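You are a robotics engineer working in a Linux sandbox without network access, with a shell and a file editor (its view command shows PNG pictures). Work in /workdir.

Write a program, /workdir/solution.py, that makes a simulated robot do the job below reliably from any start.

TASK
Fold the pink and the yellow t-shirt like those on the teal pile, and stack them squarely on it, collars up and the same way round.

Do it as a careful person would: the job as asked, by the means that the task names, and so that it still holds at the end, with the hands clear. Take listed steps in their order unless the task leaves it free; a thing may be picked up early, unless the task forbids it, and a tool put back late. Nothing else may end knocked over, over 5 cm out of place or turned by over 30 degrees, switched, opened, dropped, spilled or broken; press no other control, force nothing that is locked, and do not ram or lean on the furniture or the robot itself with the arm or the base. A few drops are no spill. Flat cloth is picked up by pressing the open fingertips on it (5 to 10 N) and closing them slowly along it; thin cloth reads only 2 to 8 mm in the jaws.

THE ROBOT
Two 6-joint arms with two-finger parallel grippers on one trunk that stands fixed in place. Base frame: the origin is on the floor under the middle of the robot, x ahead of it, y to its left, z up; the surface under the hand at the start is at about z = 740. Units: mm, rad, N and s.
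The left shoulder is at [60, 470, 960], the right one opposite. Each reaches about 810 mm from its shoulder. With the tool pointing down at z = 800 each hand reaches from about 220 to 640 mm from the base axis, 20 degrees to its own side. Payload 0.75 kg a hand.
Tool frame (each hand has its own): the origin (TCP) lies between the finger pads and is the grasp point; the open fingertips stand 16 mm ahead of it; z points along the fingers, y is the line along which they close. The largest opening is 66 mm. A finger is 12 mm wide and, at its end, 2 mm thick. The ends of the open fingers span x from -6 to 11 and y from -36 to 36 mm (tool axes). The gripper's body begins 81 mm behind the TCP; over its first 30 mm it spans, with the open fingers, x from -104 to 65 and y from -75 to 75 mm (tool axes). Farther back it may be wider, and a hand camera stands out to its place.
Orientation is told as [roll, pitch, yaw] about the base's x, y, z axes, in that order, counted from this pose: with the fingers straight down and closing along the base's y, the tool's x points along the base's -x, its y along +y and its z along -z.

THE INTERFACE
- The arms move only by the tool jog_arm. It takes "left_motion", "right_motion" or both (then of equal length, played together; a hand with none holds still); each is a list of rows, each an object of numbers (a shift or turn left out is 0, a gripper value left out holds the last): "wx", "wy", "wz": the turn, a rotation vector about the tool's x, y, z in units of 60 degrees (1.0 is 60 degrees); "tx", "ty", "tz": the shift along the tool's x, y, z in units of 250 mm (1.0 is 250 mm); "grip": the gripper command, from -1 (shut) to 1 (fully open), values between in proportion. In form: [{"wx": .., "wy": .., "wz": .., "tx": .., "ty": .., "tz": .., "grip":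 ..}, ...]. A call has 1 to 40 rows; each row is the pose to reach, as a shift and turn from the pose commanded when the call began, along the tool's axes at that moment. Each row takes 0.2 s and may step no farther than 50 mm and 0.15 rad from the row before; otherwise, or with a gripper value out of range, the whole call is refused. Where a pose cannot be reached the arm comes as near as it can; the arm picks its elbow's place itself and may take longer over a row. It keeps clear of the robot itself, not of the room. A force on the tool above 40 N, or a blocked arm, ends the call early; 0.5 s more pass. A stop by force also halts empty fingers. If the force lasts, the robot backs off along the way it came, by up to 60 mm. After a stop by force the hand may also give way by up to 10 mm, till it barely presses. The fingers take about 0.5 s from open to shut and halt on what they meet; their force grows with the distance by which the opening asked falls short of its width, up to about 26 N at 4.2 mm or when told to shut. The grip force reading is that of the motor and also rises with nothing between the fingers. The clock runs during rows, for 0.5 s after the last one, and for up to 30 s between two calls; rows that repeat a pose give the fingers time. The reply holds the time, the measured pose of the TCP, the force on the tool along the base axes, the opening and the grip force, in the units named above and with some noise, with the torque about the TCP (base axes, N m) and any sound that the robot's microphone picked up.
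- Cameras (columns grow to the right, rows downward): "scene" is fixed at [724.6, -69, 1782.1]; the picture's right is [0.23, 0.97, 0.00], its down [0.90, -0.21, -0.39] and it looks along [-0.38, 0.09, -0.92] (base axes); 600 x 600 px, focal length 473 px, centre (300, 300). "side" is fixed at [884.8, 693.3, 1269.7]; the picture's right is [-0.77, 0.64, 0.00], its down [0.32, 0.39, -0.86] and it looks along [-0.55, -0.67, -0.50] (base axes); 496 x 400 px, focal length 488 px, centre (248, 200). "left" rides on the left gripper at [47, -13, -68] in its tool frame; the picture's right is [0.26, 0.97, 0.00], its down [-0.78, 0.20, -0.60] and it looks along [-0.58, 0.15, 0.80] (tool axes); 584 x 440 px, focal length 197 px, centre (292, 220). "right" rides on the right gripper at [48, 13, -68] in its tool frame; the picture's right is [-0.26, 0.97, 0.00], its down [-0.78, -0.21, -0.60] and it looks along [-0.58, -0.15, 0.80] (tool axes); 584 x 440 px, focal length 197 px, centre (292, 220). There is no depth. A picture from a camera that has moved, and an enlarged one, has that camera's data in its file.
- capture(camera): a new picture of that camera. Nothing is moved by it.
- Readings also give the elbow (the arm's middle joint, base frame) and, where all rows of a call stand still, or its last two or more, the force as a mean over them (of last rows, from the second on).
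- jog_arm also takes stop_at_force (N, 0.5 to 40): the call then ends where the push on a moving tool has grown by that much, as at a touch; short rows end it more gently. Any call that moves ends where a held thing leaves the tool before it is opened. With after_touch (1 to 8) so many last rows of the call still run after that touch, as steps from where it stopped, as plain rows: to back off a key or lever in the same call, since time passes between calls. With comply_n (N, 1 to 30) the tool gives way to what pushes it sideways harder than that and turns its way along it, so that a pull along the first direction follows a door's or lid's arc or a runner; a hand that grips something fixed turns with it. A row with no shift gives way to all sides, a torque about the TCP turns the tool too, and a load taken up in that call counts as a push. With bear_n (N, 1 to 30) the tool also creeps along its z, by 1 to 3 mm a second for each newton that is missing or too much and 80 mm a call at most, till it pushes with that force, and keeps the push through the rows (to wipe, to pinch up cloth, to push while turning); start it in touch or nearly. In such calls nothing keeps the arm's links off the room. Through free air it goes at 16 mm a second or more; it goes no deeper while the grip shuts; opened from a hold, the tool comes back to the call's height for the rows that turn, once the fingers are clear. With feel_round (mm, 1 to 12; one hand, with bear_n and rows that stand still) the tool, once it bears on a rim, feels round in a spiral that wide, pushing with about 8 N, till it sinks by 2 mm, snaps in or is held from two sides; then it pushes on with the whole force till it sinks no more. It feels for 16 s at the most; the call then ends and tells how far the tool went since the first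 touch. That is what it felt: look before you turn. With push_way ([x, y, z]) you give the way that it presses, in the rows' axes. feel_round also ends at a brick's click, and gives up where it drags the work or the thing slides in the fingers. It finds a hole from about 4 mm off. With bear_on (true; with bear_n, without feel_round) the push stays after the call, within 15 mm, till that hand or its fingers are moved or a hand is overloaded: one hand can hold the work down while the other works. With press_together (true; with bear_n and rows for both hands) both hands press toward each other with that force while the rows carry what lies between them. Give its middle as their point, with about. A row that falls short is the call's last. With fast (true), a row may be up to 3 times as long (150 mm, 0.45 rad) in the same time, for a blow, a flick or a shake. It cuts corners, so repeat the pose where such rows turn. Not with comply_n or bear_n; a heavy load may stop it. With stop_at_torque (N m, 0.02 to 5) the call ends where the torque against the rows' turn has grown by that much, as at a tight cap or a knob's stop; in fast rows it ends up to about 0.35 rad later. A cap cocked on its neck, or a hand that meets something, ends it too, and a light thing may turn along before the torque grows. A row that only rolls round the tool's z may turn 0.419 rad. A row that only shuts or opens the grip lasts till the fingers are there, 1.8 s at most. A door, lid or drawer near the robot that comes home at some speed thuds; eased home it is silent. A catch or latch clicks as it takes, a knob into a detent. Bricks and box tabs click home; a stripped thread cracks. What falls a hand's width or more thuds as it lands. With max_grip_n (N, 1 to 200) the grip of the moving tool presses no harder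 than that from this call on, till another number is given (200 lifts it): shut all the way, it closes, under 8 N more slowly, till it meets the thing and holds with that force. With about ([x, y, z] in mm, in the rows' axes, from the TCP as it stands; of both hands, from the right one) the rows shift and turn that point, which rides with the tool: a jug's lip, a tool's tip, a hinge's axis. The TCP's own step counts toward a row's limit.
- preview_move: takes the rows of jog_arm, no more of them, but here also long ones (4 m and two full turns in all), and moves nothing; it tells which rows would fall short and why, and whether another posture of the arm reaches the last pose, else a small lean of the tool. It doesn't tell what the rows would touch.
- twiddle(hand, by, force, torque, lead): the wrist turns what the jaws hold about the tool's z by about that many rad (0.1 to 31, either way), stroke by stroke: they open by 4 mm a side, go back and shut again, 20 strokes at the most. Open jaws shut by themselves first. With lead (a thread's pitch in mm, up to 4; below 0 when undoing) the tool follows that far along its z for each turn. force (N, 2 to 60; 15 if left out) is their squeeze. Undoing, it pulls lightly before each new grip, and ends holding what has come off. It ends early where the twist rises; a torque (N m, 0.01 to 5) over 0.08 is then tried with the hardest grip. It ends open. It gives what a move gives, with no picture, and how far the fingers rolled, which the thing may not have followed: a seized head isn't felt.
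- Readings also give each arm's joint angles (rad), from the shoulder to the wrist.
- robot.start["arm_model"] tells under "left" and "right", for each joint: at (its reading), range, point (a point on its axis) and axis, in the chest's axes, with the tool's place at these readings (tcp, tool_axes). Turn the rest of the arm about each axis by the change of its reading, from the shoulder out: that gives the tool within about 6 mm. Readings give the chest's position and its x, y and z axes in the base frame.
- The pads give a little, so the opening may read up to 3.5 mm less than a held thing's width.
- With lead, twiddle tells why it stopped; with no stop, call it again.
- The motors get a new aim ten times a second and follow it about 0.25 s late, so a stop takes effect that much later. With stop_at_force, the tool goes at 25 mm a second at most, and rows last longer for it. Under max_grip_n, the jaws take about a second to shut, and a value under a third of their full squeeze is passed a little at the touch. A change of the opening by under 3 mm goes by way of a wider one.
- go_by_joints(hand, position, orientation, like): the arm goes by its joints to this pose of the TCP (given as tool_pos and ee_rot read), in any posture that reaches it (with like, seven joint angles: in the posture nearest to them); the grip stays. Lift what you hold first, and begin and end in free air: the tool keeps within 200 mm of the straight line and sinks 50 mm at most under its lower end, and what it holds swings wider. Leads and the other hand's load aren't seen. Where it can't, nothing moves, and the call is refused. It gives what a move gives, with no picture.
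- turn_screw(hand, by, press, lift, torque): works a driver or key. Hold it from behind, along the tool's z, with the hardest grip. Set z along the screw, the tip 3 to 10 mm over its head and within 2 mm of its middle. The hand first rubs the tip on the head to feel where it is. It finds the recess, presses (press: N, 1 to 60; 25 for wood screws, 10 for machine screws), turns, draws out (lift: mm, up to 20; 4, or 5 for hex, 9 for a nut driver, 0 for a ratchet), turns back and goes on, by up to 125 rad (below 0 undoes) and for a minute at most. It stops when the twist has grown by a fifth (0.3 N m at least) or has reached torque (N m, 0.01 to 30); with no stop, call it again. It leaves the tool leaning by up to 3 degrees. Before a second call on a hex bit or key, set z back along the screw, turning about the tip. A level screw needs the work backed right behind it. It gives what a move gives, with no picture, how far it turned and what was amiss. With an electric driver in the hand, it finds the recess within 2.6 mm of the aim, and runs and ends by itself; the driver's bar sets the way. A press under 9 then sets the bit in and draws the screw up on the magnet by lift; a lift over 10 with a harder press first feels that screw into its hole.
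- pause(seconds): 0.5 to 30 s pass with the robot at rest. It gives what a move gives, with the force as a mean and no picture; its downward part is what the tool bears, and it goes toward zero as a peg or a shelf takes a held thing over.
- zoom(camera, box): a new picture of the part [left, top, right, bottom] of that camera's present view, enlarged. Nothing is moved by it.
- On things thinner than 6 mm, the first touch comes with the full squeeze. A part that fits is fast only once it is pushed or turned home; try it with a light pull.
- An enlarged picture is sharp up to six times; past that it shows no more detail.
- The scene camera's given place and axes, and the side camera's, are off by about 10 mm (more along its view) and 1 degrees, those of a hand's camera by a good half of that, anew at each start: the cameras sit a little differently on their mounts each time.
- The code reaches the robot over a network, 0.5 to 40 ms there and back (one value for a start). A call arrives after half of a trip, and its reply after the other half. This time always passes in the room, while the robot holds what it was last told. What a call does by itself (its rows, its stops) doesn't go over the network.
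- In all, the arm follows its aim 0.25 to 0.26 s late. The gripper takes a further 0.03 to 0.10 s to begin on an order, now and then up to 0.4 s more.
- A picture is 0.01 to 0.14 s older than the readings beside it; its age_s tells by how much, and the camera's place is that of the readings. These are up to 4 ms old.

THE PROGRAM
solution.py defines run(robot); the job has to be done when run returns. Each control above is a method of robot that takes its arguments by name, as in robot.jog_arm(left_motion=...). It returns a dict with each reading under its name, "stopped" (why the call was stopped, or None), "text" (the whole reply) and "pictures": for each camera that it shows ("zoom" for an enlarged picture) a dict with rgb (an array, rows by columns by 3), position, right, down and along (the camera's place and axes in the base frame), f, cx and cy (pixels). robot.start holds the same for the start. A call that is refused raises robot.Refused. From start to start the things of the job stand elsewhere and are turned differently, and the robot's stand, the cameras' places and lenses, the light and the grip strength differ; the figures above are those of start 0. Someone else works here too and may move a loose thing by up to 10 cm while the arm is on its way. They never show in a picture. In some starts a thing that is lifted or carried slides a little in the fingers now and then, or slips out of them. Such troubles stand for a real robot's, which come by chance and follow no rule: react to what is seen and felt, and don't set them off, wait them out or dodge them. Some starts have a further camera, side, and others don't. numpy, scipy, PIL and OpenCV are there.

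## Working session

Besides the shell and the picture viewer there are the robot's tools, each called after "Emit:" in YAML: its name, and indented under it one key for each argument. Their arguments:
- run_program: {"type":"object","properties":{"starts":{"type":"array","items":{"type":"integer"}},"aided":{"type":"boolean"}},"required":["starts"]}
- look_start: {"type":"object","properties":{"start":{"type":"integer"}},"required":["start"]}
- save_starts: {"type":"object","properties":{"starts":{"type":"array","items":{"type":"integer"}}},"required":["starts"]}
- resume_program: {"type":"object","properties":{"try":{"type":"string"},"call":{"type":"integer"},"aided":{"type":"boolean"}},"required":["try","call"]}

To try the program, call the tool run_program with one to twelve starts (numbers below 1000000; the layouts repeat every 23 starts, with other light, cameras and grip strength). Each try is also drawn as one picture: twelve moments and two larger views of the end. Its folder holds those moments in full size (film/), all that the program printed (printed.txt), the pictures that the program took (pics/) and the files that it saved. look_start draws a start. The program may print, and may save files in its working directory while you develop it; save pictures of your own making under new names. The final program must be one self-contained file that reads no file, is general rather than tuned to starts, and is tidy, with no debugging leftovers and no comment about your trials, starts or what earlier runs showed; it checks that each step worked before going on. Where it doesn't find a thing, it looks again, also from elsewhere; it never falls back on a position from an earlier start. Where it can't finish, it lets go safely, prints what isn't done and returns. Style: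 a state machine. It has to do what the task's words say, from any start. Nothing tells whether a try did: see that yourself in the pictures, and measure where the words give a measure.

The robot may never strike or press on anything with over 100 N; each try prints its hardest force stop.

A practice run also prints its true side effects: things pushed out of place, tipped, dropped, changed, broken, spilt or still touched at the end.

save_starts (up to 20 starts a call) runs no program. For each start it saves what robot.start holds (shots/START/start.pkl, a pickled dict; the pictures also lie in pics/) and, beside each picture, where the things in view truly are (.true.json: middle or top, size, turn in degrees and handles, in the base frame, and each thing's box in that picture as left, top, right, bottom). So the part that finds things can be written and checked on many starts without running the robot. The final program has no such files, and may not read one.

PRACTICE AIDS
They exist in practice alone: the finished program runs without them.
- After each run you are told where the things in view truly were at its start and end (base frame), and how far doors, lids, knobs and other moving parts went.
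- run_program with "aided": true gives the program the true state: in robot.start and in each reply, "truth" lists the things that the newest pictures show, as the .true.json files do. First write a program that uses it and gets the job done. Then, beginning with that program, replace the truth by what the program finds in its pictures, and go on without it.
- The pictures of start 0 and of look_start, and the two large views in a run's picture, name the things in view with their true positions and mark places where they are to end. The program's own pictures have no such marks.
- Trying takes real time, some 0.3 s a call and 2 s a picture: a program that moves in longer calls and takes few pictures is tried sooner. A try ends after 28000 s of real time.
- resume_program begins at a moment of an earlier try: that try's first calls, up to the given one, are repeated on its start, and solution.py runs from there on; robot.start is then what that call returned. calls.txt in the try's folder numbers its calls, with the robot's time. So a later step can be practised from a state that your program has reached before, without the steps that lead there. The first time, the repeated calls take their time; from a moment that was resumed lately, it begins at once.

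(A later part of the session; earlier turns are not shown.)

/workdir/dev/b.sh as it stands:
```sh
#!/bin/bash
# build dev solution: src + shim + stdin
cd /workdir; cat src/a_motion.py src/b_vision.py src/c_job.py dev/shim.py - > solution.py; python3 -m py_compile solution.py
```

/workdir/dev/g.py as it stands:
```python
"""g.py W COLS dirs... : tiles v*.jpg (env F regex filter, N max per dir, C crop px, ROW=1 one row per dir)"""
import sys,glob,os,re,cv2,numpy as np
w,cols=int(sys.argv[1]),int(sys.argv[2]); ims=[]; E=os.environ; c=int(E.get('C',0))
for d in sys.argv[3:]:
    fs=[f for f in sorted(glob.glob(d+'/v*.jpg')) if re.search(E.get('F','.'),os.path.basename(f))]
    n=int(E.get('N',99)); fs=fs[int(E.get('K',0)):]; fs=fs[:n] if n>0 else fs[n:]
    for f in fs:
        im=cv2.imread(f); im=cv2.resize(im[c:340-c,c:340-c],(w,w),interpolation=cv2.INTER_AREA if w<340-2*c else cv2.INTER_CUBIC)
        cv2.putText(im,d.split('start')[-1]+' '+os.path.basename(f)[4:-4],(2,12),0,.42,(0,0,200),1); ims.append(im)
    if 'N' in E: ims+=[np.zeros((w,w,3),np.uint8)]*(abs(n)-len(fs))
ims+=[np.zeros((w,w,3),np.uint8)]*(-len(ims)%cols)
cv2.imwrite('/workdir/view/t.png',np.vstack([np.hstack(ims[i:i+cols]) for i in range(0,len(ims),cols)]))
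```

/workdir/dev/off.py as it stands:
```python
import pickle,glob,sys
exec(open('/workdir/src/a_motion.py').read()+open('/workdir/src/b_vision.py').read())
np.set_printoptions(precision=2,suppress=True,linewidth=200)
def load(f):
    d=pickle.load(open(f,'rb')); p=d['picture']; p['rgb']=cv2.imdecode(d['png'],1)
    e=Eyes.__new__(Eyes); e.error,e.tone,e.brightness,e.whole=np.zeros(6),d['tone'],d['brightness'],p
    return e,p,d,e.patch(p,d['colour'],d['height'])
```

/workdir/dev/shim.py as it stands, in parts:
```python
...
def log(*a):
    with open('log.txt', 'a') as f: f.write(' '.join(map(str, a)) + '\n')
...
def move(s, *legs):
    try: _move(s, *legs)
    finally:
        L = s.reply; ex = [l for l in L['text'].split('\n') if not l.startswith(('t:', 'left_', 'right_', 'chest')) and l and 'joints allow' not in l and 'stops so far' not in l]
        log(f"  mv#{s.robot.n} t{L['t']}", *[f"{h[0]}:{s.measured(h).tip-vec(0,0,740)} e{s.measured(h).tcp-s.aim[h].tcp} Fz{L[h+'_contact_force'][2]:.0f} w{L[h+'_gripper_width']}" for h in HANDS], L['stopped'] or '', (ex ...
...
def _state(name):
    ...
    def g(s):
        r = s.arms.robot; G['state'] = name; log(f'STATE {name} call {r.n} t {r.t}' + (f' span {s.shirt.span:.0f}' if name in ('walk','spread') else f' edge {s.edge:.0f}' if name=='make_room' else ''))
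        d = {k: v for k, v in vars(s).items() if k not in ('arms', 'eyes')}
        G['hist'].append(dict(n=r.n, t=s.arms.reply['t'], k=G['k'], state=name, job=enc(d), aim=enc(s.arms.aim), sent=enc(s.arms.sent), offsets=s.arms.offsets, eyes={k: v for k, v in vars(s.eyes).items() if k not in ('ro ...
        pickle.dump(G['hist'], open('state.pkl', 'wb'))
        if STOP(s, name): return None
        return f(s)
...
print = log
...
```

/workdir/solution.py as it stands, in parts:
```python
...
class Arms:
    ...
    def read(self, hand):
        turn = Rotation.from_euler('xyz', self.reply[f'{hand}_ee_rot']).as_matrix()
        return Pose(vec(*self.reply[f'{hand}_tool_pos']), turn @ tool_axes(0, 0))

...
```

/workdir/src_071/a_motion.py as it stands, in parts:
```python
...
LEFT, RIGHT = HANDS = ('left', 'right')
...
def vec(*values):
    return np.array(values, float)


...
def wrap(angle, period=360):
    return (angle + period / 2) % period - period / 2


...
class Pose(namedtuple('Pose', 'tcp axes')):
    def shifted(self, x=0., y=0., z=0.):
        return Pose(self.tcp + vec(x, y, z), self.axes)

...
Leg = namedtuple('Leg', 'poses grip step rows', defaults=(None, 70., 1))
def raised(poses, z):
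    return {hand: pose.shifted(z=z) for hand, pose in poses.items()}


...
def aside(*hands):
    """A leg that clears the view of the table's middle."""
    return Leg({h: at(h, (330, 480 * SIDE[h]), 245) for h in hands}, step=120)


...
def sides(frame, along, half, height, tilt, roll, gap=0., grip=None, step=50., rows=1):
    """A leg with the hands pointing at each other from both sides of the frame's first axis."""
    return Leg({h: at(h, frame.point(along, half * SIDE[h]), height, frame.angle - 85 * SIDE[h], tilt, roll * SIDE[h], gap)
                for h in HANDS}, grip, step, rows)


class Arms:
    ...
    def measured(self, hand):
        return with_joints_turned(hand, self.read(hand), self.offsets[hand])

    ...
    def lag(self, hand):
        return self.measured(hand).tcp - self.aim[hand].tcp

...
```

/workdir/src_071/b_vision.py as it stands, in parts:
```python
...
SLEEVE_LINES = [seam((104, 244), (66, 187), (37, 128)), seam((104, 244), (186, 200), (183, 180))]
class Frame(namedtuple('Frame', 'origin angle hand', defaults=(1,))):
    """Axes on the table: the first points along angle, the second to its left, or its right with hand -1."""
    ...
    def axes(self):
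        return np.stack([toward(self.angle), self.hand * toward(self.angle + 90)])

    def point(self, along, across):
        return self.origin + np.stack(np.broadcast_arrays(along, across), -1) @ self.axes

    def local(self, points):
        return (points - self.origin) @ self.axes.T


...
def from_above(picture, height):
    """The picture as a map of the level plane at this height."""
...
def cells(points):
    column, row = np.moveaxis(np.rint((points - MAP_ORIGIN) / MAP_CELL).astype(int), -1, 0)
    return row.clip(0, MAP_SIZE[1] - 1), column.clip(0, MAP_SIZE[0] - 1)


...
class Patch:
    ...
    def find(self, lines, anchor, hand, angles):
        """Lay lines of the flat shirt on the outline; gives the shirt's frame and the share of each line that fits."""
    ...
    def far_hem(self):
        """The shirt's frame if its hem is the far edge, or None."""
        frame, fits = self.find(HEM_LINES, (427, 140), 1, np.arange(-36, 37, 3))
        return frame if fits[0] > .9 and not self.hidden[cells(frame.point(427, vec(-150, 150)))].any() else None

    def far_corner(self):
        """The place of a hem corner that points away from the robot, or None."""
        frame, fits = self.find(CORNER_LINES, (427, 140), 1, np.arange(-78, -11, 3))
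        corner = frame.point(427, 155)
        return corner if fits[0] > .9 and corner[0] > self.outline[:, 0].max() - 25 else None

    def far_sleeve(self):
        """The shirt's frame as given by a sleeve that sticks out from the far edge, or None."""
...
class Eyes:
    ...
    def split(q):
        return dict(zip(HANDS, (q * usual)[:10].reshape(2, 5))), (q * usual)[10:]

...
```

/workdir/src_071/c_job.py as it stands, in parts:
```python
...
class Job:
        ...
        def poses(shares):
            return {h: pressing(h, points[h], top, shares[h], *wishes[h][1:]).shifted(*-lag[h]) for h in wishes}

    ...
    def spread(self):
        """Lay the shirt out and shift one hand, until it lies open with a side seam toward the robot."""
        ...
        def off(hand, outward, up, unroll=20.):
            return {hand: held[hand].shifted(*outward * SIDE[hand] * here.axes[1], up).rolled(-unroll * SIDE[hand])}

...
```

View /workdir/view/t.png

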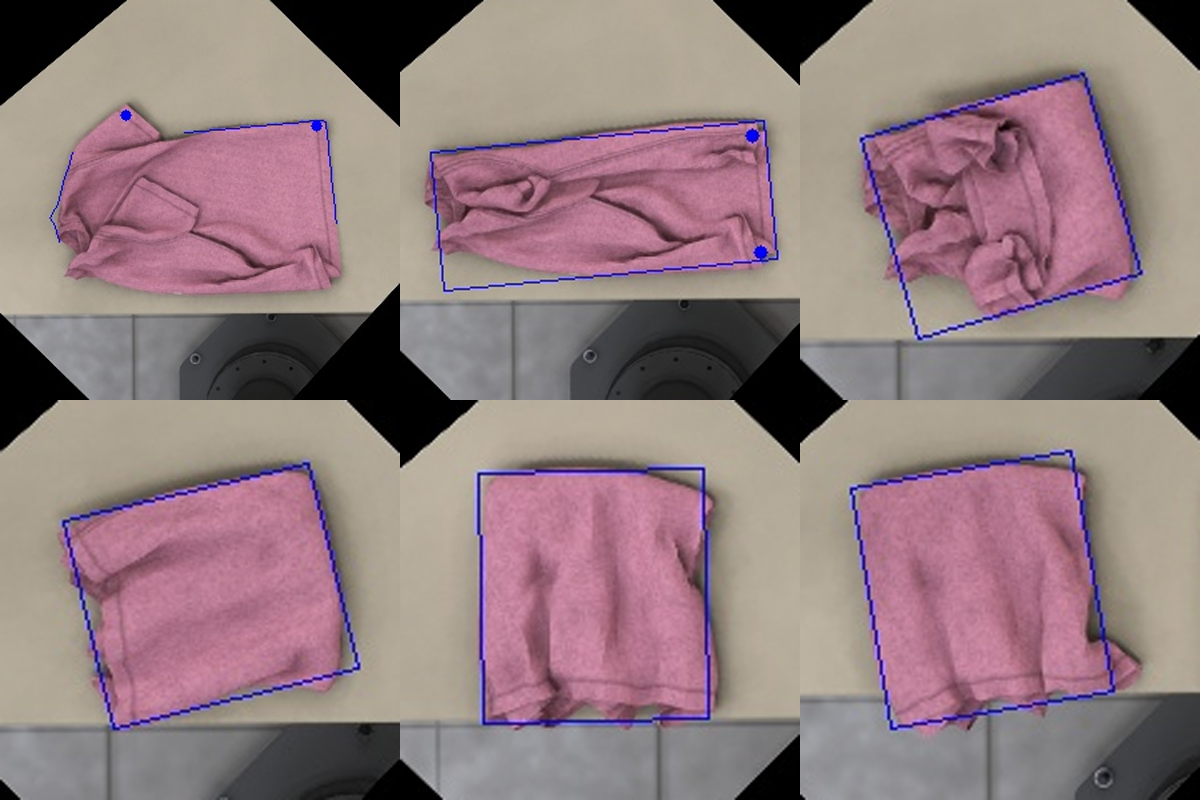

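```bash
cd /workdir; dev/b.sh <<'E'
def STOP(job,name):
    if name!='make_room': return False
    arms=job.arms
    for x0,y0,ease,step,pre in (548,163,5,10,0),(548,163,10,10,0),(548,163,14,10,0),(548,163,18,10,0),(548,163,22,10,0),(548,163,14,53,0),(548,140,5,10,0),(548,140,14,10,0),(442,163,5,10,0),(442,163,14,10,0),(442,163,18,10,0):
        frame=Frame(vec(x0,y0),0); along=-55; o=[]
        def g(half,z): return {RIGHT: sides(frame, along, half, -7, 52, 90, 60).poses[RIGHT].shifted(z=z)}
        def rec():
            m=arms.measured(RIGHT); low=min((m.tcp+m.axes@vec(a,b,16))[2] for a in(-6,11) for b in(-30,30))-740
            o.append(f"z{low:.1f}e{arms.lag(RIGHT)}F{vec(*arms.reply['right_contact_force'])}".replace('. ',' ').replace('.]',']').replace('  ',' '))
        try:
            arms.move(aside(*HANDS)); arms.move(aside(*HANDS))
            arms.move(Leg({RIGHT:sides(frame, along, 145, 170, 20, 90).poses[RIGHT]},.85,100), Leg({RIGHT:sides(frame, along, 100, 70, 52, 90, 60).poses[RIGHT]},step=50))
            arms.move(Leg(g(100,25),step=50),Leg(g(100,0),step=50,rows=3)); rec()
            arms.move(Leg(g(100,ease),step=10)); rec()
            for half in np.arange(100-step,45,-step): arms.move(Leg(g(half,ease),step=10)); rec()
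        except Mishap as e: o.append('STOP')
        log('##',x0,y0,ease,step,*o)
        arms.move(Leg(raised({RIGHT:arms.aim[RIGHT].shifted(-10,-15)},80)))
    return True
E
```

```text
(no output)
```

Emit:
run_program:
  starts: [204]
  aided: true

```text
start 204: the program ran to its end; ended at 172 s after 167 calls; force stops 3, the hardest at 40 N; side effects: none; picture: runs/072_start204/film.png
truly, at the start (base frame, mm): pink t-shirt middle [625.0, 449.0, 766.0], its own corners (two of the hem, then the upper outer ends) [[644.0, 444.0, 741.0], [605.0, 498.0, 741.0], [581.0, 533.0, 745.0], [697.0, 380.0, 741.0]], the middle of its top edge [616.0, 563.0, 741.0], 24% lying open; yellow t-shirt middle [601.0, -428.0, 766.0], its own corners (two of the hem, then the upper outer ends) [[586.0, -416.0, 741.0], [599.0, -482.0, 741.0], [608.0, -523.0, 745.0], [563.0, -337.0, 741.0]], the middle of its top edge [563.0, -537.0, 741.0], 24% lying open
truly, at the end (base frame, mm): pink t-shirt middle [625.0, 449.0, 766.0], its own corners (two of the hem, then the upper outer ends) [[644.0, 444.0, 741.0], [605.0, 498.0, 741.0], [581.0, 533.0, 745.0], [697.0, 380.0, 741.0]], the middle of its top edge [616.0, 563.0, 741.0], 24% lying open; yellow t-shirt middle [601.0, -428.0, 766.0], its own corners (two of the hem, then the upper outer ends) [[586.0, -416.0, 741.0], [599.0, -482.0, 741.0], [608.0, -523.0, 745.0], [563.0, -337.0, 741.0]], the middle of its top edge [563.0, -537.0, 741.0], 24% lying open
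```

```bash
cd /workdir; grep -A12 -E "Traceback" runs/072*/log.txt; grep  "##" runs/072*/log.txt | cut -c1-400
```

```text
## 548 163 5 10 z4.2e[ 3 -0 11]F[-15 -17 15] z4.3e[ 3 -0 6]F[-6 -8 8] z4.5e[ 8 -5 7]F[-13 -15  7] z4.7e[12 -8 7]F[-14 -16 10] STOP
## 548 163 10 10 z4.4e[ 5 -0 12]F[-16 -18 17] z4.2e[ 5 -0 1]F[6 4 2] z4.7e[ 8 -5 2]F[-7 -8 4] z4.5e[ 8 -6 1]F[-15 -18 12] z4.5e[11 -8 2]F[-14 -16  8] STOP
## 548 163 14 10 z4.3e[ 1 2 11]F[-14 -17 16] z4.3e[ 1 2 -3]F[13 10 -3] z5.5e[ 3 -4 -1]F[-8 -7 5] z5.2e[ 1 -3 -2]F[-14 -14  7] z5.3e[ 0 -3 -2]F[-14 -13  6] z5.8e[ 2 -1 -1]F[-5 -6 4] z9.6e[3 0 3]F[-2 -3 4]
## 548 163 18 10 z4.4e[ 2 2 11]F[-14 -15 15] z4.5e[ 1 1 -7]F[15 13 -5] z7.6e[ 2 -3 -3]F[-13 -12  5] z8.6e[ 0 -1 -2]F[-12 -14  6] z9.0e[-0 -1 -2]F[-14 -14  6] z9.4e[ 1 -1 -2]F[-10 -11  5] z11.9e[2 0 1]F[-3 -5 4]
## 548 163 22 10 z4.4e[-0 3 11]F[-16 -18 16] z4.1e[ -1  2 -11]F[12 11 -7] z11.0e[ 2 -2 -4]F[-12 -12  4] z13.7e[ 1 -0 -1]F[-14 -15  6] z13.2e[ 2 -1 -2]F[-14 -14  6] z12.7e[ 1 -1 -2]F[-12 -13  5] z16.9e[3 1 2]F[ 0 -0 2]
## 548 163 14 53 z4.4e[ 6 0 11]F[-16 -16 15] z4.5e[ 5 0 -3]F[13 10 -3] z4.4e[ 3 -2 -3]F[-12 -12  6]
## 548 140 5 10 z4.2e[-1 4 11]F[-17 -16 16] z4.1e[-1 4 6]F[-9 -8 10] z4.4e[ 4 -3 6]F[-16 -17 12] z4.6e[10 -7 7]F[-15 -19 14] z4.6e[ 15 -10  7]F[-15 -18 12] STOP
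## 548 140 14 10 z4.2e[-0 3 11]F[-16 -14 14] z4.2e[-0 3 -3]F[1 1 0] z5.4e[ 3 -3 -2]F[-12 -12  6] z5.3e[ 2 -2 -2]F[-14 -12  5] z4.8e[ 1 -2 -2]F[-15 -14  6] z5.3e[ 1 -1 -2]F[-10 -9  5] z5.2e[ 2 -1 -2]F[-12 -13  5]
## 442 163 5 10 z-7.2e[-2 2 -0]F[-5 -5 6] z-7.8e[-2 2 -6]F[-2 -2 -0] z-2.2e[ 4 -3 -0]F[ -7 -10  6] z-3.0e[ 4 -3 -1]F[ -7 -11  6] z-2.2e[ 4 -3 -0]F[ -8 -10  6] z-2.3e[ 4 -3 -0]F[ -7 -11  6] z-3.2e[ 5 -4 -1]F[ -8 -12  6]
## 442 163 14 10 z-6.9e[-4 1 0]F[-7 -7 6] z-7.8e[ -4 -0 -15]F[ 4 5 -8] z-0.1e[ 2 -5 -7]F[-5 -7 0] z6.7e[ 3 -4 -0]F[-8 -9 4] z7.0e[ 3 -3 0]F[ -8 -11  5] z6.6e[ 4 -3 -0]F[ -7 -11  6] z6.1e[ 3 -3 -1]F[ -7 -12  6]
## 442 163 18 10 z-6.9e[-4 2 0]F[-7 -8 6] z-3.7e[ -3  0 -15]F[ 5 8 -8] z5.0e[ 2 -4 -6]F[-5 -8 2] z10.1e[ 3 -3 -1]F[ -8 -10  6] z9.6e[ 3 -3 -1]F[ -8 -11  5] z9.6e[ 2 -2 -1]F[ -8 -11  4] z8.7e[ 3 -3 -2]F[ -8 -13  5]
```

```bash
cd /workdir && python3 - <<'E'
import re
s=open('solution.py').read()
s=re.sub(r'for x0,y0,ease,step,pre in .*:', 'for x0,y0,ease,step,pre in (548,163,5,10,3),(548,163,5,10,5),(548,163,9,10,3),(548,163,9,10,5),(548,140,5,10,3),(548,163,5,53,16),(548,163,9,53,16),(560,170,5,10,4),(560,170,9,10,4),(548,163,12,10,3):',s)
s=s.replace("arms.move(Leg(g(half,ease),step=10)); rec()\n        except","arms.move(Leg(g(half,ease),step=10,rows=pre)); rec()\n        except")
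open('solution.py','w').write(s)
E
```

```text
(no output)
```

Emit:
run_program:
  starts: [204]
  aided: true

```text
start 204: the program ran to its end; ended at 184 s after 154 calls; force stops 2, the hardest at 40 N; side effects: none; picture: runs/073_start204/film.png
truly, at the start (base frame, mm): pink t-shirt middle [625.0, 449.0, 766.0], its own corners (two of the hem, then the upper outer ends) [[644.0, 444.0, 741.0], [605.0, 498.0, 741.0], [581.0, 533.0, 745.0], [697.0, 380.0, 741.0]], the middle of its top edge [616.0, 563.0, 741.0], 24% lying open; yellow t-shirt middle [601.0, -428.0, 766.0], its own corners (two of the hem, then the upper outer ends) [[586.0, -416.0, 741.0], [599.0, -482.0, 741.0], [608.0, -523.0, 745.0], [563.0, -337.0, 741.0]], the middle of its top edge [563.0, -537.0, 741.0], 24% lying open
truly, at the end (base frame, mm): pink t-shirt middle [625.0, 449.0, 766.0], its own corners (two of the hem, then the upper outer ends) [[644.0, 444.0, 741.0], [605.0, 498.0, 741.0], [581.0, 533.0, 745.0], [697.0, 380.0, 741.0]], the middle of its top edge [616.0, 563.0, 741.0], 24% lying open; yellow t-shirt middle [601.0, -428.0, 766.0], its own corners (two of the hem, then the upper outer ends) [[586.0, -416.0, 741.0], [599.0, -482.0, 741.0], [608.0, -523.0, 745.0], [563.0, -337.0, 741.0]], the middle of its top edge [563.0, -537.0, 741.0], 24% lying open
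```

```bash
cd /workdir; grep -A12 -E "Traceback" runs/073*/log.txt; grep  "##" runs/073*/log.txt | sed 's/F\[[^]]*\]//g' | cut -c1-400; rm -f view/t.png; F='trail|spread|turn_over' N=-27 C=20 python3 dev/g.py 200 9 runs/071_start{190,200}
```

```text
## 548 163 5 10 z4.2e[ 4 0 11] z4.1e[4 0 6] z4.5e[ 9 -5 7] z4.5e[12 -8 7] z4.3e[ 16 -11  6] STOP
## 548 163 5 10 z4.4e[ 6 0 11] z4.4e[6 1 6] z4.5e[10 -6 7] z4.5e[15 -9 6] z4.6e[ 18 -11  7] z4.4e[17 -9 7] z4.8e[17 -8 7]
## 548 163 9 10 z4.5e[ 3 1 12] z4.3e[3 1 2] z4.4e[ 7 -5 2] z4.7e[11 -8 3] z4.7e[14 -9 3] z4.7e[12 -8 3] z4.5e[ 6 -2 3]
## 548 163 9 10 z4.4e[ 3 2 11] z4.2e[3 2 2] z4.3e[ 7 -4 2] z4.5e[11 -7 3] z4.5e[14 -7 3] z4.5e[ 4 -2 3] z5.7e[5 1 4]
## 548 140 5 10 z4.2e[-0 4 11] z4.2e[-0 4 6] z4.3e[ 5 -2 6] z4.4e[12 -6 6] z4.4e[ 16 -10  6] z4.3e[ 19 -11  6] z4.4e[ 21 -14  7]
## 548 163 5 53 z4.3e[ 2 3 11] z4.3e[2 3 6] STOP
## 548 163 9 53 z4.3e[ 2 2 11] z4.1e[2 2 2] z4.4e[13 -9 2]
## 560 170 5 10 z4.5e[ 6 -1 12] z4.4e[ 6 -0 6] z4.4e[11 -7 6] z4.1e[16 -9 6] z4.3e[ 18 -12  6] z4.3e[ 19 -10  6] z4.5e[16 -6 7]
## 560 170 9 10 z4.2e[ 6 1 11] z4.1e[6 1 2] z4.5e[10 -6 2] z4.5e[4 0 3] z4.3e[ 8 -6 2] z4.3e[12 -7 2] z6.1e[3 1 4]
## 548 163 12 10 z4.0e[ 2 1 11] z4.0e[ 2 1 -1] z4.5e[ 6 -4 -0] z4.7e[ 7 -4 -0] z4.7e[ 6 -5 -0] z5.7e[ 5 -2 1] z7.3e[ 4 -0 2]
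```

View /workdir/view/t.png

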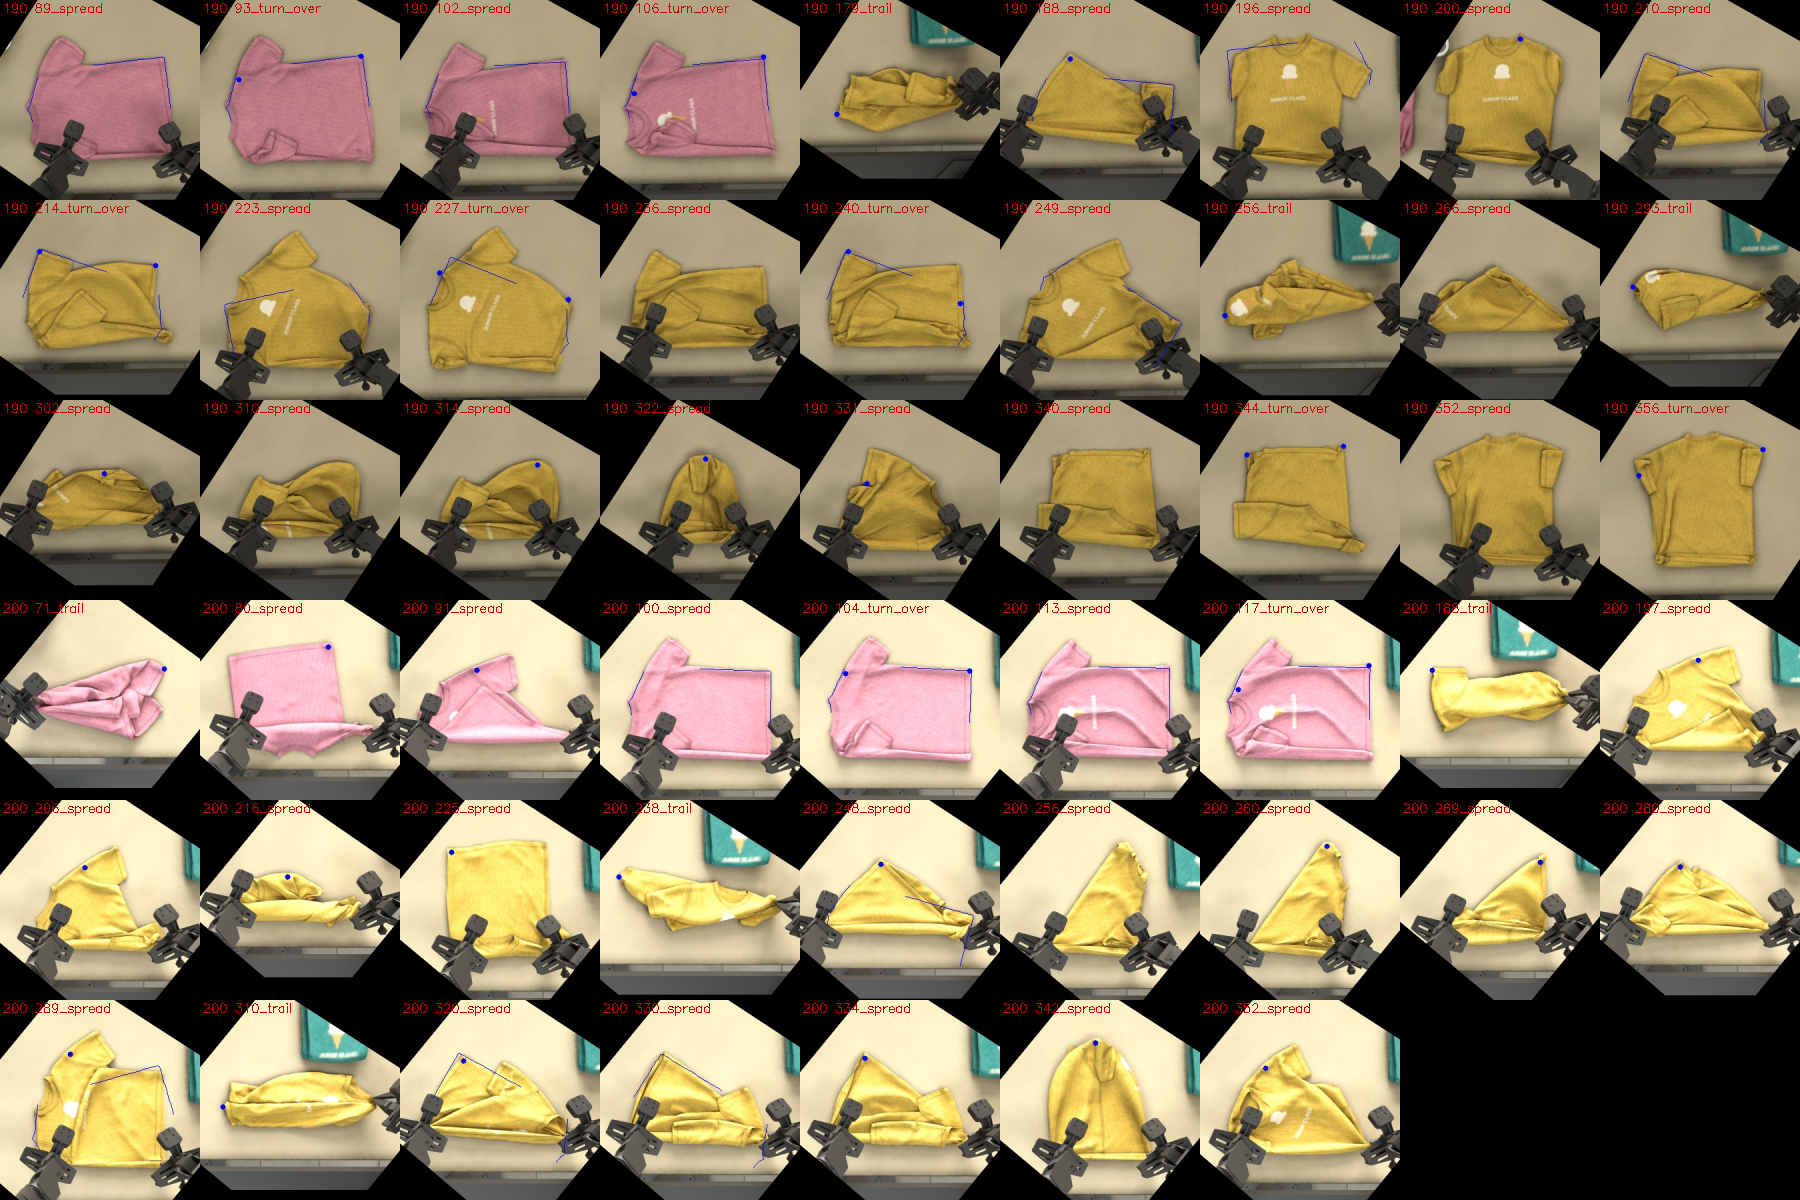

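```bash
cd /workdir; cat > dev/sp.py <<'E'
exec(open('/workdir/dev/off.py').read())
from multiprocessing import Pool
def one(d):
    o=''; fs={int(re.search(r'/v\d+_(\d+)',f)[1]):f for f in glob.glob(d+'/v*.pkl')}
    for b in open(d+'/log.txt').read().split('STATE ')[1:]:
        n=int(b.split()[2]); st=b.split()[0]
        if st=='pick': o+='\n'+d[-3:]+' P'
        if st=='trail': o+=' t'
        if st=='first_side': o+=' OK'
        if st in('spread','turn_over'):
            k=[i for i in fs if i>n and st in fs[i]]; fit=re.search(r'fit \[.*?\] (\S+) (\S+) A(\d+)',b)
            if not k or not fit: continue
            e,p,dd,P=load(fs[min(k)]); sl=P.far_sleeve(); pin=re.search(r"pinch \{'(.)",b)
            tags=('H' if P.far_hem() else '')+(f"S{wrap(sl.angle):.0f}" if sl else '')+('C' if P.far_corner() is not None else '')
            o+=f" [{b.split()[6]} {tags} A{fit[3]} {pin[1] if pin else '-'}]" if st=='spread' else f" T({fit[1]} {fit[2]} A{fit[3]} {tags})"
    return o
with Pool(4) as pool: print(*pool.map(one,sys.argv[1:]),sep='')
E
OMP_NUM_THREADS=1 python3 dev/sp.py runs/071* runs/069*
```

```text
190 P t [484 S-141 A81 l] [357  A115 -] T(-82 100/99 A130 ) [387 S-91C A107 -] T(-85 99/96 A122 S-89C) OK
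190 P t [432 C A71 r] [312 S178 A115 -] [312  A110 l] [415 C A77 -] T(70 81/57 A94 S-78C) [359 S-109 A113 -] T(67 45/88 A130 S-109) [394 S-87C A85 -] T(69 83/86 A97 S-84C) [404 S-127 A99 -] t [481  A54 -]
190 P t [431  A51 r] [312 C A52 -] [312  A53 l] [253  A42 r] [359 S-76C A64 l] [388 HC A85 -] T(-87 100/0 A93 C) [291  A109 -] T(-104 92/0 A122 )
191 P t [437 HC A92 r] [469 S-133 A64 l] [380 S-99 A84 -] T(47 87/26 A102 S-99) [244 S-102C A70 l] [403 C A58 r] [366 S-101C A112 -] T(-96 100/100 A134 S-101C) [383 C A107 -] T(-88 100/100 A125 C) OK
191 P t [463 HC A98 l] [492 S142 A81 r] [398  A106 -] T(92 95/100 A122 ) OK
194 P t t [468 S-139 A86 l] [379  A104 -] T(-86 99/83 A119 C) [388  A94 -] T(-83 100/97 A110 ) OK
194 P t [423 S-114 A61 l] [402 S-135 A90 -] T(-124 70/72 A104 S-136) [348 S-88 A98 -] T(-67 52/95 A116 S-88) [321 S-93C A99 -] T(-89 100/100 A122 S-93C) OK
196 P t [427 HC A86 r] [475 S-132 A72 l] [408  A104 -] T(-93 99/87 A120 ) [360 S-89C A103 -] T(-87 99/100 A120 S-89) OK
196 P t [469 HC A108 l] [499 S-57 A84 l] [404 HC A67 l] [492 C A46 l] [322  A73 -] T(106 100/0 A86 ) [266  A72 -] T(81 100/0 A89 ) [382 S90 A110 -] T(91 100/100 A125 S90) [403 C A114 -] T(90 100/95 A127 C) OK
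200 P t [437 HC A92 r] [487 S-131 A58 l] [403  A109 -] T(-92 100/100 A120 S104) [394 S-100C A107 -] T(-91 100/100 A122 C) OK
200 P t [429 S-134 A84 l] [379 S-123 A62 l] [434  A35 r] [300 HC A93 l] t [495  A61 r] [319  A56 -] [319  A54 l] [363  A45 r] [484  A58 l] [378 S-115C A114 l]
200 P t [479 C A73 l] [438 C A67 -] [438 C A67 r] [310  A81 l] [437 S-117C A81 l]
202 P t [463 HC A97 -] [463 HC A98 r] [469 S-136 A73 l] [359 S-93 A89 -] T(48 76/57 A107 S-93) [295 S-94 A100 -] T(-90 100/100 A121 S-94) OK
202 P t [464 HC A100 -] [464 HC A101 l] [488 S142 A82 r] [387  A103 -] T(96 100/94 A118 S-104) OK
203 P t [460 HC A92 r] [469 S-132 A67 l] [386 S-100 A101 -] T(-102 100/93 A119 ) [371 S-95C A113 -] T(-88 100/100 A128 S-95C) OK
203 P t [467 HC A98 l] [491 S141 A86 r] [397  A101 -] T(90 91/100 A116 ) OK
204 P t [459 HC A94 r] [471 S-138 A72 l] [348 S97 A97 -] T(-102 100/61 A94 S97) [361 S-92C A109 -] T(-89 100/100 A105 S-91C) OK
204 P t [475 HC A103 l] [481 S144 A81 r] [348 S93 A98 -] T(98 100/88 A95 S94) OK
204 P
205 P t [488 S-140 A90 l] [385 S-95 A93 -] T(-105 83/54 A108 S104) [388 C A108 -] T(-87 96/90 A127 C) OK
205 P t [454 HC A103 l] [487 S142 A83 r] [389  A106 -] T(97 100/100 A120 ) OK
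205 P
207 P t [471 S-135 A95 l] [379  A110 -] T(-90 100/100 A124 S-96) [387 S-93C A110 -] T(-87 100/98 A124 S-93C) OK
207 P t [430  A55 r] [369 S110 A117 -] T(110 100/100 A133 S110) OK
210 P t [434 HC A92 r] [458 S-138 A73 l] [342  A101 -] T(-101 100/87 A92 ) [380 S-93C A113 -] T(-88 100/83 A99 S-94C) [357 S-93C A114 -] T(-90 100/98 A101 S-94C) [362 C A115 -] T(-90 100/99 A103 S-94C) OK
210 P t [463 HC A104 -] [463 HC A104 l] [475 S146 A87 r] [372  A102 -] T(99 99/99 A93 S96) OK
210 P
211 P t [460 S-138 A92 l] [376  A108 -] T(-88 100/99 A100 ) [385 S-94C A109 -] T(-87 100/100 A102 S-94C) OK
211 P t [467 HC A105 l] [480 S145 A82 r] [357  A107 -] T(96 99/95 A101 ) OK
151 P t [502 S-138 A94 l] [408 S-97C A111 -] T(-89 100/100 A128 S106C) [388 C A108 -] T(-90 98/100 A127 C) OK
151 P t [445 HC A97 l] [492 S140 A82 r] [395  A101 -] T(89 100/100 A121 S-112) OK
152 P t [493 S-137 A92 l] [399  A111 -] T(-88 100/100 A130 ) [390 C A109 -] T(-93 98/95 A124 C) OK
152 P t [466 HC A106 l] [494 S142 A78 r] [406 S-112 A111 -] T(91 100/100 A124 ) OK
157 P t [460 S-135 A81 l] [382  A114 -] T(-87 100/100 A125 C) [384 S-144C A107 -] T(-85 99/93 A119 S-144C) OK
157 P t [462 HC A101 l] [485 S144 A85 r] [401  A105 -] T(96 100/100 A118 ) OK
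162 P t [435 HC A96 r] [464 S-135 A71 l] [388  A101 -] T(-102 100/56 A113 ) [369 S-98 A113 -] T(-94 96/100 A125 S-98) OK
162 P t [470 HC A103 l] [505 S142 A89 r] [402 S93 A113 -] T(91 99/100 A123 ) OK
163 P t [477 S-138 A85 l] [389 S-101 A101 -] T(-107 90/74 A113 S-100) [395 S-102C A112 -] T(-89 100/100 A123 S-101C) OK
163 P t [491 S145 A83 r] [388 S-107 A105 -] T(101 99/55 A116 S-107) [390 S95C A115 -] T(88 99/100 A125 S95C) [390 S91 A113 -] T(89 100/91 A125 S91) OK
166 P t [451 HC A102 r] [470 S-139 A77 l] [393  A108 -] T(-101 99/39 A118 ) [367 S-93C A114 -] T(-89 99/100 A123 S-93C) OK
166 P t [465 HC A99 l] [509 S-56 A86 l] t [516 S142 A91 r] [404  A114 -] T(89 100/100 A124 S90) OK
167 P t [468 S-138 A90 l] [389 S-101 A90 -] T(-98 97/95 A112 S97) [392 C A99 -] T(-86 100/100 A121 C) OK
167 P t [405 HS150C A88 l] t [468 S137 A72 r] [391 S94 A94 -] T(91 100/100 A122 S-112) OK
170 P t [470 S-139 A87 l] [392 S-96 A112 -] T(-86 100/100 A125 S-96C) [363 C A102 -] T(-86 98/97 A120 C) OK
170 P t [463 HC A112 l] [493 S142 A85 r] [402  A109 -] T(94 100/98 A121 ) OK
170 P t t t
170 P t [424  A56 r] [306 S-141 A59 -] [306 S-140 A56 l] [356 S-143 A92 -] T(-77 66/99 A108 S-145)
179 P t [473 S-139 A89 -] [473 S-139 A88 l] [354  A113 -] T(-84 100/100 A130 ) [359 S-96C A107 -] T(-90 100/100 A125 S-96C) OK
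179 P t [436 HC A97 l] [482 S143 A81 r] [388 S-111 A107 -] T(98 100/79 A120 ) OK
181 P t [481 S-143C A89 -] [481 S-142 A89 l] [352  A105 -] T(-86 100/94 A100 ) [365 C A101 -] T(-87 100/89 A101 C) OK
181 P
181 P
181 P
181 P
181 P
181 P
181 P
181 P
181 P
181 P
181 P
181 P
187 P t [473 HC A86 r] [478 S-141 A74 l] [374 S-97 A92 -] T(-99 100/99 A93 ) [367 S-92C A101 -] T(-85 100/100 A102 S-92C) OK
187 P t [459 HC A116 -] [459 HC A117 l] [475 S143 A80 r] [397 S101 A95 -] T(97 99/96 A94 S100) OK
188 P t [481 S-143 A93 -] [481 S-142 A93 l] [356 C A105 -] T(-81 100/100 A108 ) [370 C A101 -] T(-87 100/100 A105 C) OK
188 P t [434 HC A94 l] [487 S143 A82 r] [361 S99 A95 -] T(99 100/100 A101 ) OK
188 P t t [375 C A51 r] [365 S-92 A95 -] T(-92 87/100 A96 S-93)
```

```bash
cd /workdir && cat > dev/sl.py <<'E'
exec(open('/workdir/dev/off.py').read())
from multiprocessing import Pool
def one(f):
    e,p,dd,P=load(f); R=[]
    im=from_above(p,dd['height'])[...,::-1].copy(); px=lambda q: np.stack(cells(q)[::-1],-1).astype(np.int32)
    for hand in (1,-1):
        frame, fits = P.find(SLEEVE_LINES, (98, 235), hand, 180 + hand * np.arange(-10, 111, 4))
        armpit, cuff = cells(frame.point(205, 180)), cells(frame.point(104, 244))
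        ok=min(fits) > .85 and P.depth[armpit] < -5 and not (P.hidden[armpit] or P.hidden[cuff])
        miss=np.abs(P.depth[cells(frame.point(*np.concatenate(SLEEVE_LINES).T))]).mean()
        along, across = frame.local(P.points).T
        sp=((along < -20) | (along > 470) | (np.abs(across) > np.where(along < 215, 265, 200))).mean()
        R.append((ok,f"{wrap(frame.angle):.0f} {100*fits[0]:.0f}/{100*fits[1]:.0f} m{miss:.1f} a{P.depth[armpit]:.0f} s{100*sp:.0f}"))
        if ok:
            for l in SLEEVE_LINES: cv2.polylines(im,[px(frame.point(*l.T))],False,(255,0,0) if hand==1 else (0,0,255),1)
    if not (R[0][0] or R[1][0]): return None
    r,c=cells(P.middle); im=np.pad(im,((170,170),(170,170),(0,0)))[r+20:r+320,c+40:c+340].transpose(1,0,2)[::-1,::-1].copy(); im=cv2.resize(im,(220,220),interpolation=cv2.INTER_AREA)
    for i,t in enumerate([re.search(r'start(\d+)/v\d+(_\d+)',f).expand(r'\1\2'),R[0][1],R[1][1]]): cv2.putText(im,t,(2,[12,200,214][i]),0,.42,[(0,0,0),(255,0,0),(0,0,255)][i],1)
    return R,im
fs=[f for d in sys.argv[1:] for f in sorted(glob.glob(d+'/v*spread.pkl'))]
with Pool(4) as pool: O=[o for o in pool.map(one,fs) if o]
def odd(R):
    a=[float(r[1].split()[0]) for r in R]
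    return (R[0][0] and R[1][0]) or any(r[0] and int(r[1].split('s')[-1])>12 for r in R)
print([r[1] for R,_ in O if not odd(R) for r in R if r[0]])
ims=[im for R,im in O if odd(R)]; cols=8; ims+=[np.zeros((220,220,3),np.uint8)]*(-len(ims)%cols)
cv2.imwrite('view/t.png',np.vstack([np.hstack(ims[i:i+cols]) for i in range(0,len(ims),cols)]))
E
rm -f view/t.png; OMP_NUM_THREADS=1 python3 dev/sl.py runs/071* runs/069* | sed "s/', '/ | /g"
```

```text
['-141 100/100 m2.3 a-19 s0 | -91 100/100 m2.2 a-16 s0 | 178 100/100 m2.4 a-19 s0 | -109 100/100 m3.1 a-18 s0 | -127 100/100 m2.5 a-17 s0 | -76 98/99 m3.5 a-6 s0 | -133 100/100 m3.3 a-23 s0 | -99 100/100 m2.3 a-20 s0 | -102 100/100 m2.3 a-10 s0 | -101 100/100 m2.4 a-8 s0 | 142 100/98 m3.4 a-22 s0 | -139 100/100 m2.4 a-16 s0 | -114 88/100 m3.8 a-10 s2 | -135 100/100 m2.4 a-15 s0 | -93 100/100 m2.5 a-17 s0 | -89 100/100 m2.3 a-20 s0 | 90 100/100 m2.5 a-20 s0 | -100 100/95 m3.2 a-6 s1 | -134 100/100 m2.5 a-14 s0 | -123 100/98 m3.3 a-22 s0 | -115 100/100 m2.2 a-14 s0 | -136 100/96 m3.8 a-22 s0 | -93 100/100 m2.6 a-22 s0 | -94 100/100 m2.4 a-20 s0 | 142 100/99 m3.3 a-21 s0 | -100 100/100 m2.7 a-22 s0 | -95 100/100 m2.2 a-14 s0 | 141 100/93 m3.6 a-23 s0 | -138 100/100 m2.7 a-22 s0 | -92 100/100 m2.2 a-19 s0 | 144 100/100 m3.0 a-24 s0 | 93 100/100 m2.4 a-20 s0 | -140 100/100 m2.4 a-20 s0 | 142 100/94 m3.4 a-19 s0 | -135 100/100 m2.3 a-18 s0 | -93 100/100 m2.4 a-14 s0 | 110 100/100 m2.2 a-19 s0 | -93 100/100 m2.4 a-18 s0 | -93 100/100 m2.6 a-14 s0 | 146 100/100 m2.3 a-22 s0 | -138 100/100 m2.2 a-19 s0 | -94 100/100 m2.2 a-8 s0 | 145 100/100 m3.1 a-17 s0 | -138 100/99 m2.6 a-14 s0 | 140 100/98 m3.4 a-21 s0 | -137 100/100 m2.3 a-17 s0 | 142 100/93 m3.7 a-16 s0 | -135 100/100 m2.4 a-18 s0 | 144 100/98 m3.6 a-17 s0 | -135 100/98 m3.5 a-24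 s0 | -98 100/100 m2.3 a-19 s0 | 142 100/100 m3.1 a-25 s0 | 93 100/100 m2.2 a-23 s0 | -138 100/100 m2.3 a-19 s0 | -102 100/100 m2.4 a-6 s1 | 145 100/100 m2.6 a-20 s0 | 95 100/100 m2.5 a-18 s0 | 91 100/100 m2.2 a-19 s0 | -139 100/99 m3.3 a-22 s0 | -93 100/100 m2.2 a-18 s0 | 142 100/100 m2.6 a-18 s0 | -138 100/100 m2.3 a-19 s0 | 150 100/99 m3.0 a-15 s2 | 137 100/100 m2.5 a-20 s0 | 94 100/100 m2.9 a-22 s0 | -139 100/100 m2.4 a-16 s0 | -96 100/100 m2.2 a-14 s0 | 142 100/99 m3.1 a-24 s0 | -141 100/100 m2.9 a-20 s0 | -140 100/100 m2.8 a-17 s0 | -139 100/100 m2.3 a-19 s0 | -139 100/100 m2.3 a-17 s0 | -96 100/100 m2.5 a-12 s0 | 143 100/100 m3.3 a-21 s0 | -143 100/100 m2.2 a-18 s0 | -142 100/100 m2.2 a-19 s0 | -141 100/100 m2.6 a-21 s0 | -97 100/100 m3.0 a-22 s0 | -92 100/100 m2.3 a-15 s0 | 143 100/100 m3.1 a-20 s0 | 101 100/100 m2.5 a-22 s0 | -143 100/100 m2.3 a-18 s0 | -142 100/100 m2.2 a-18 s0 | 143 100/100 m2.2 a-23 s0 | 99 100/100 m2.1 a-22 s0 | -92 100/100 m2.2 a-22 s0']
```

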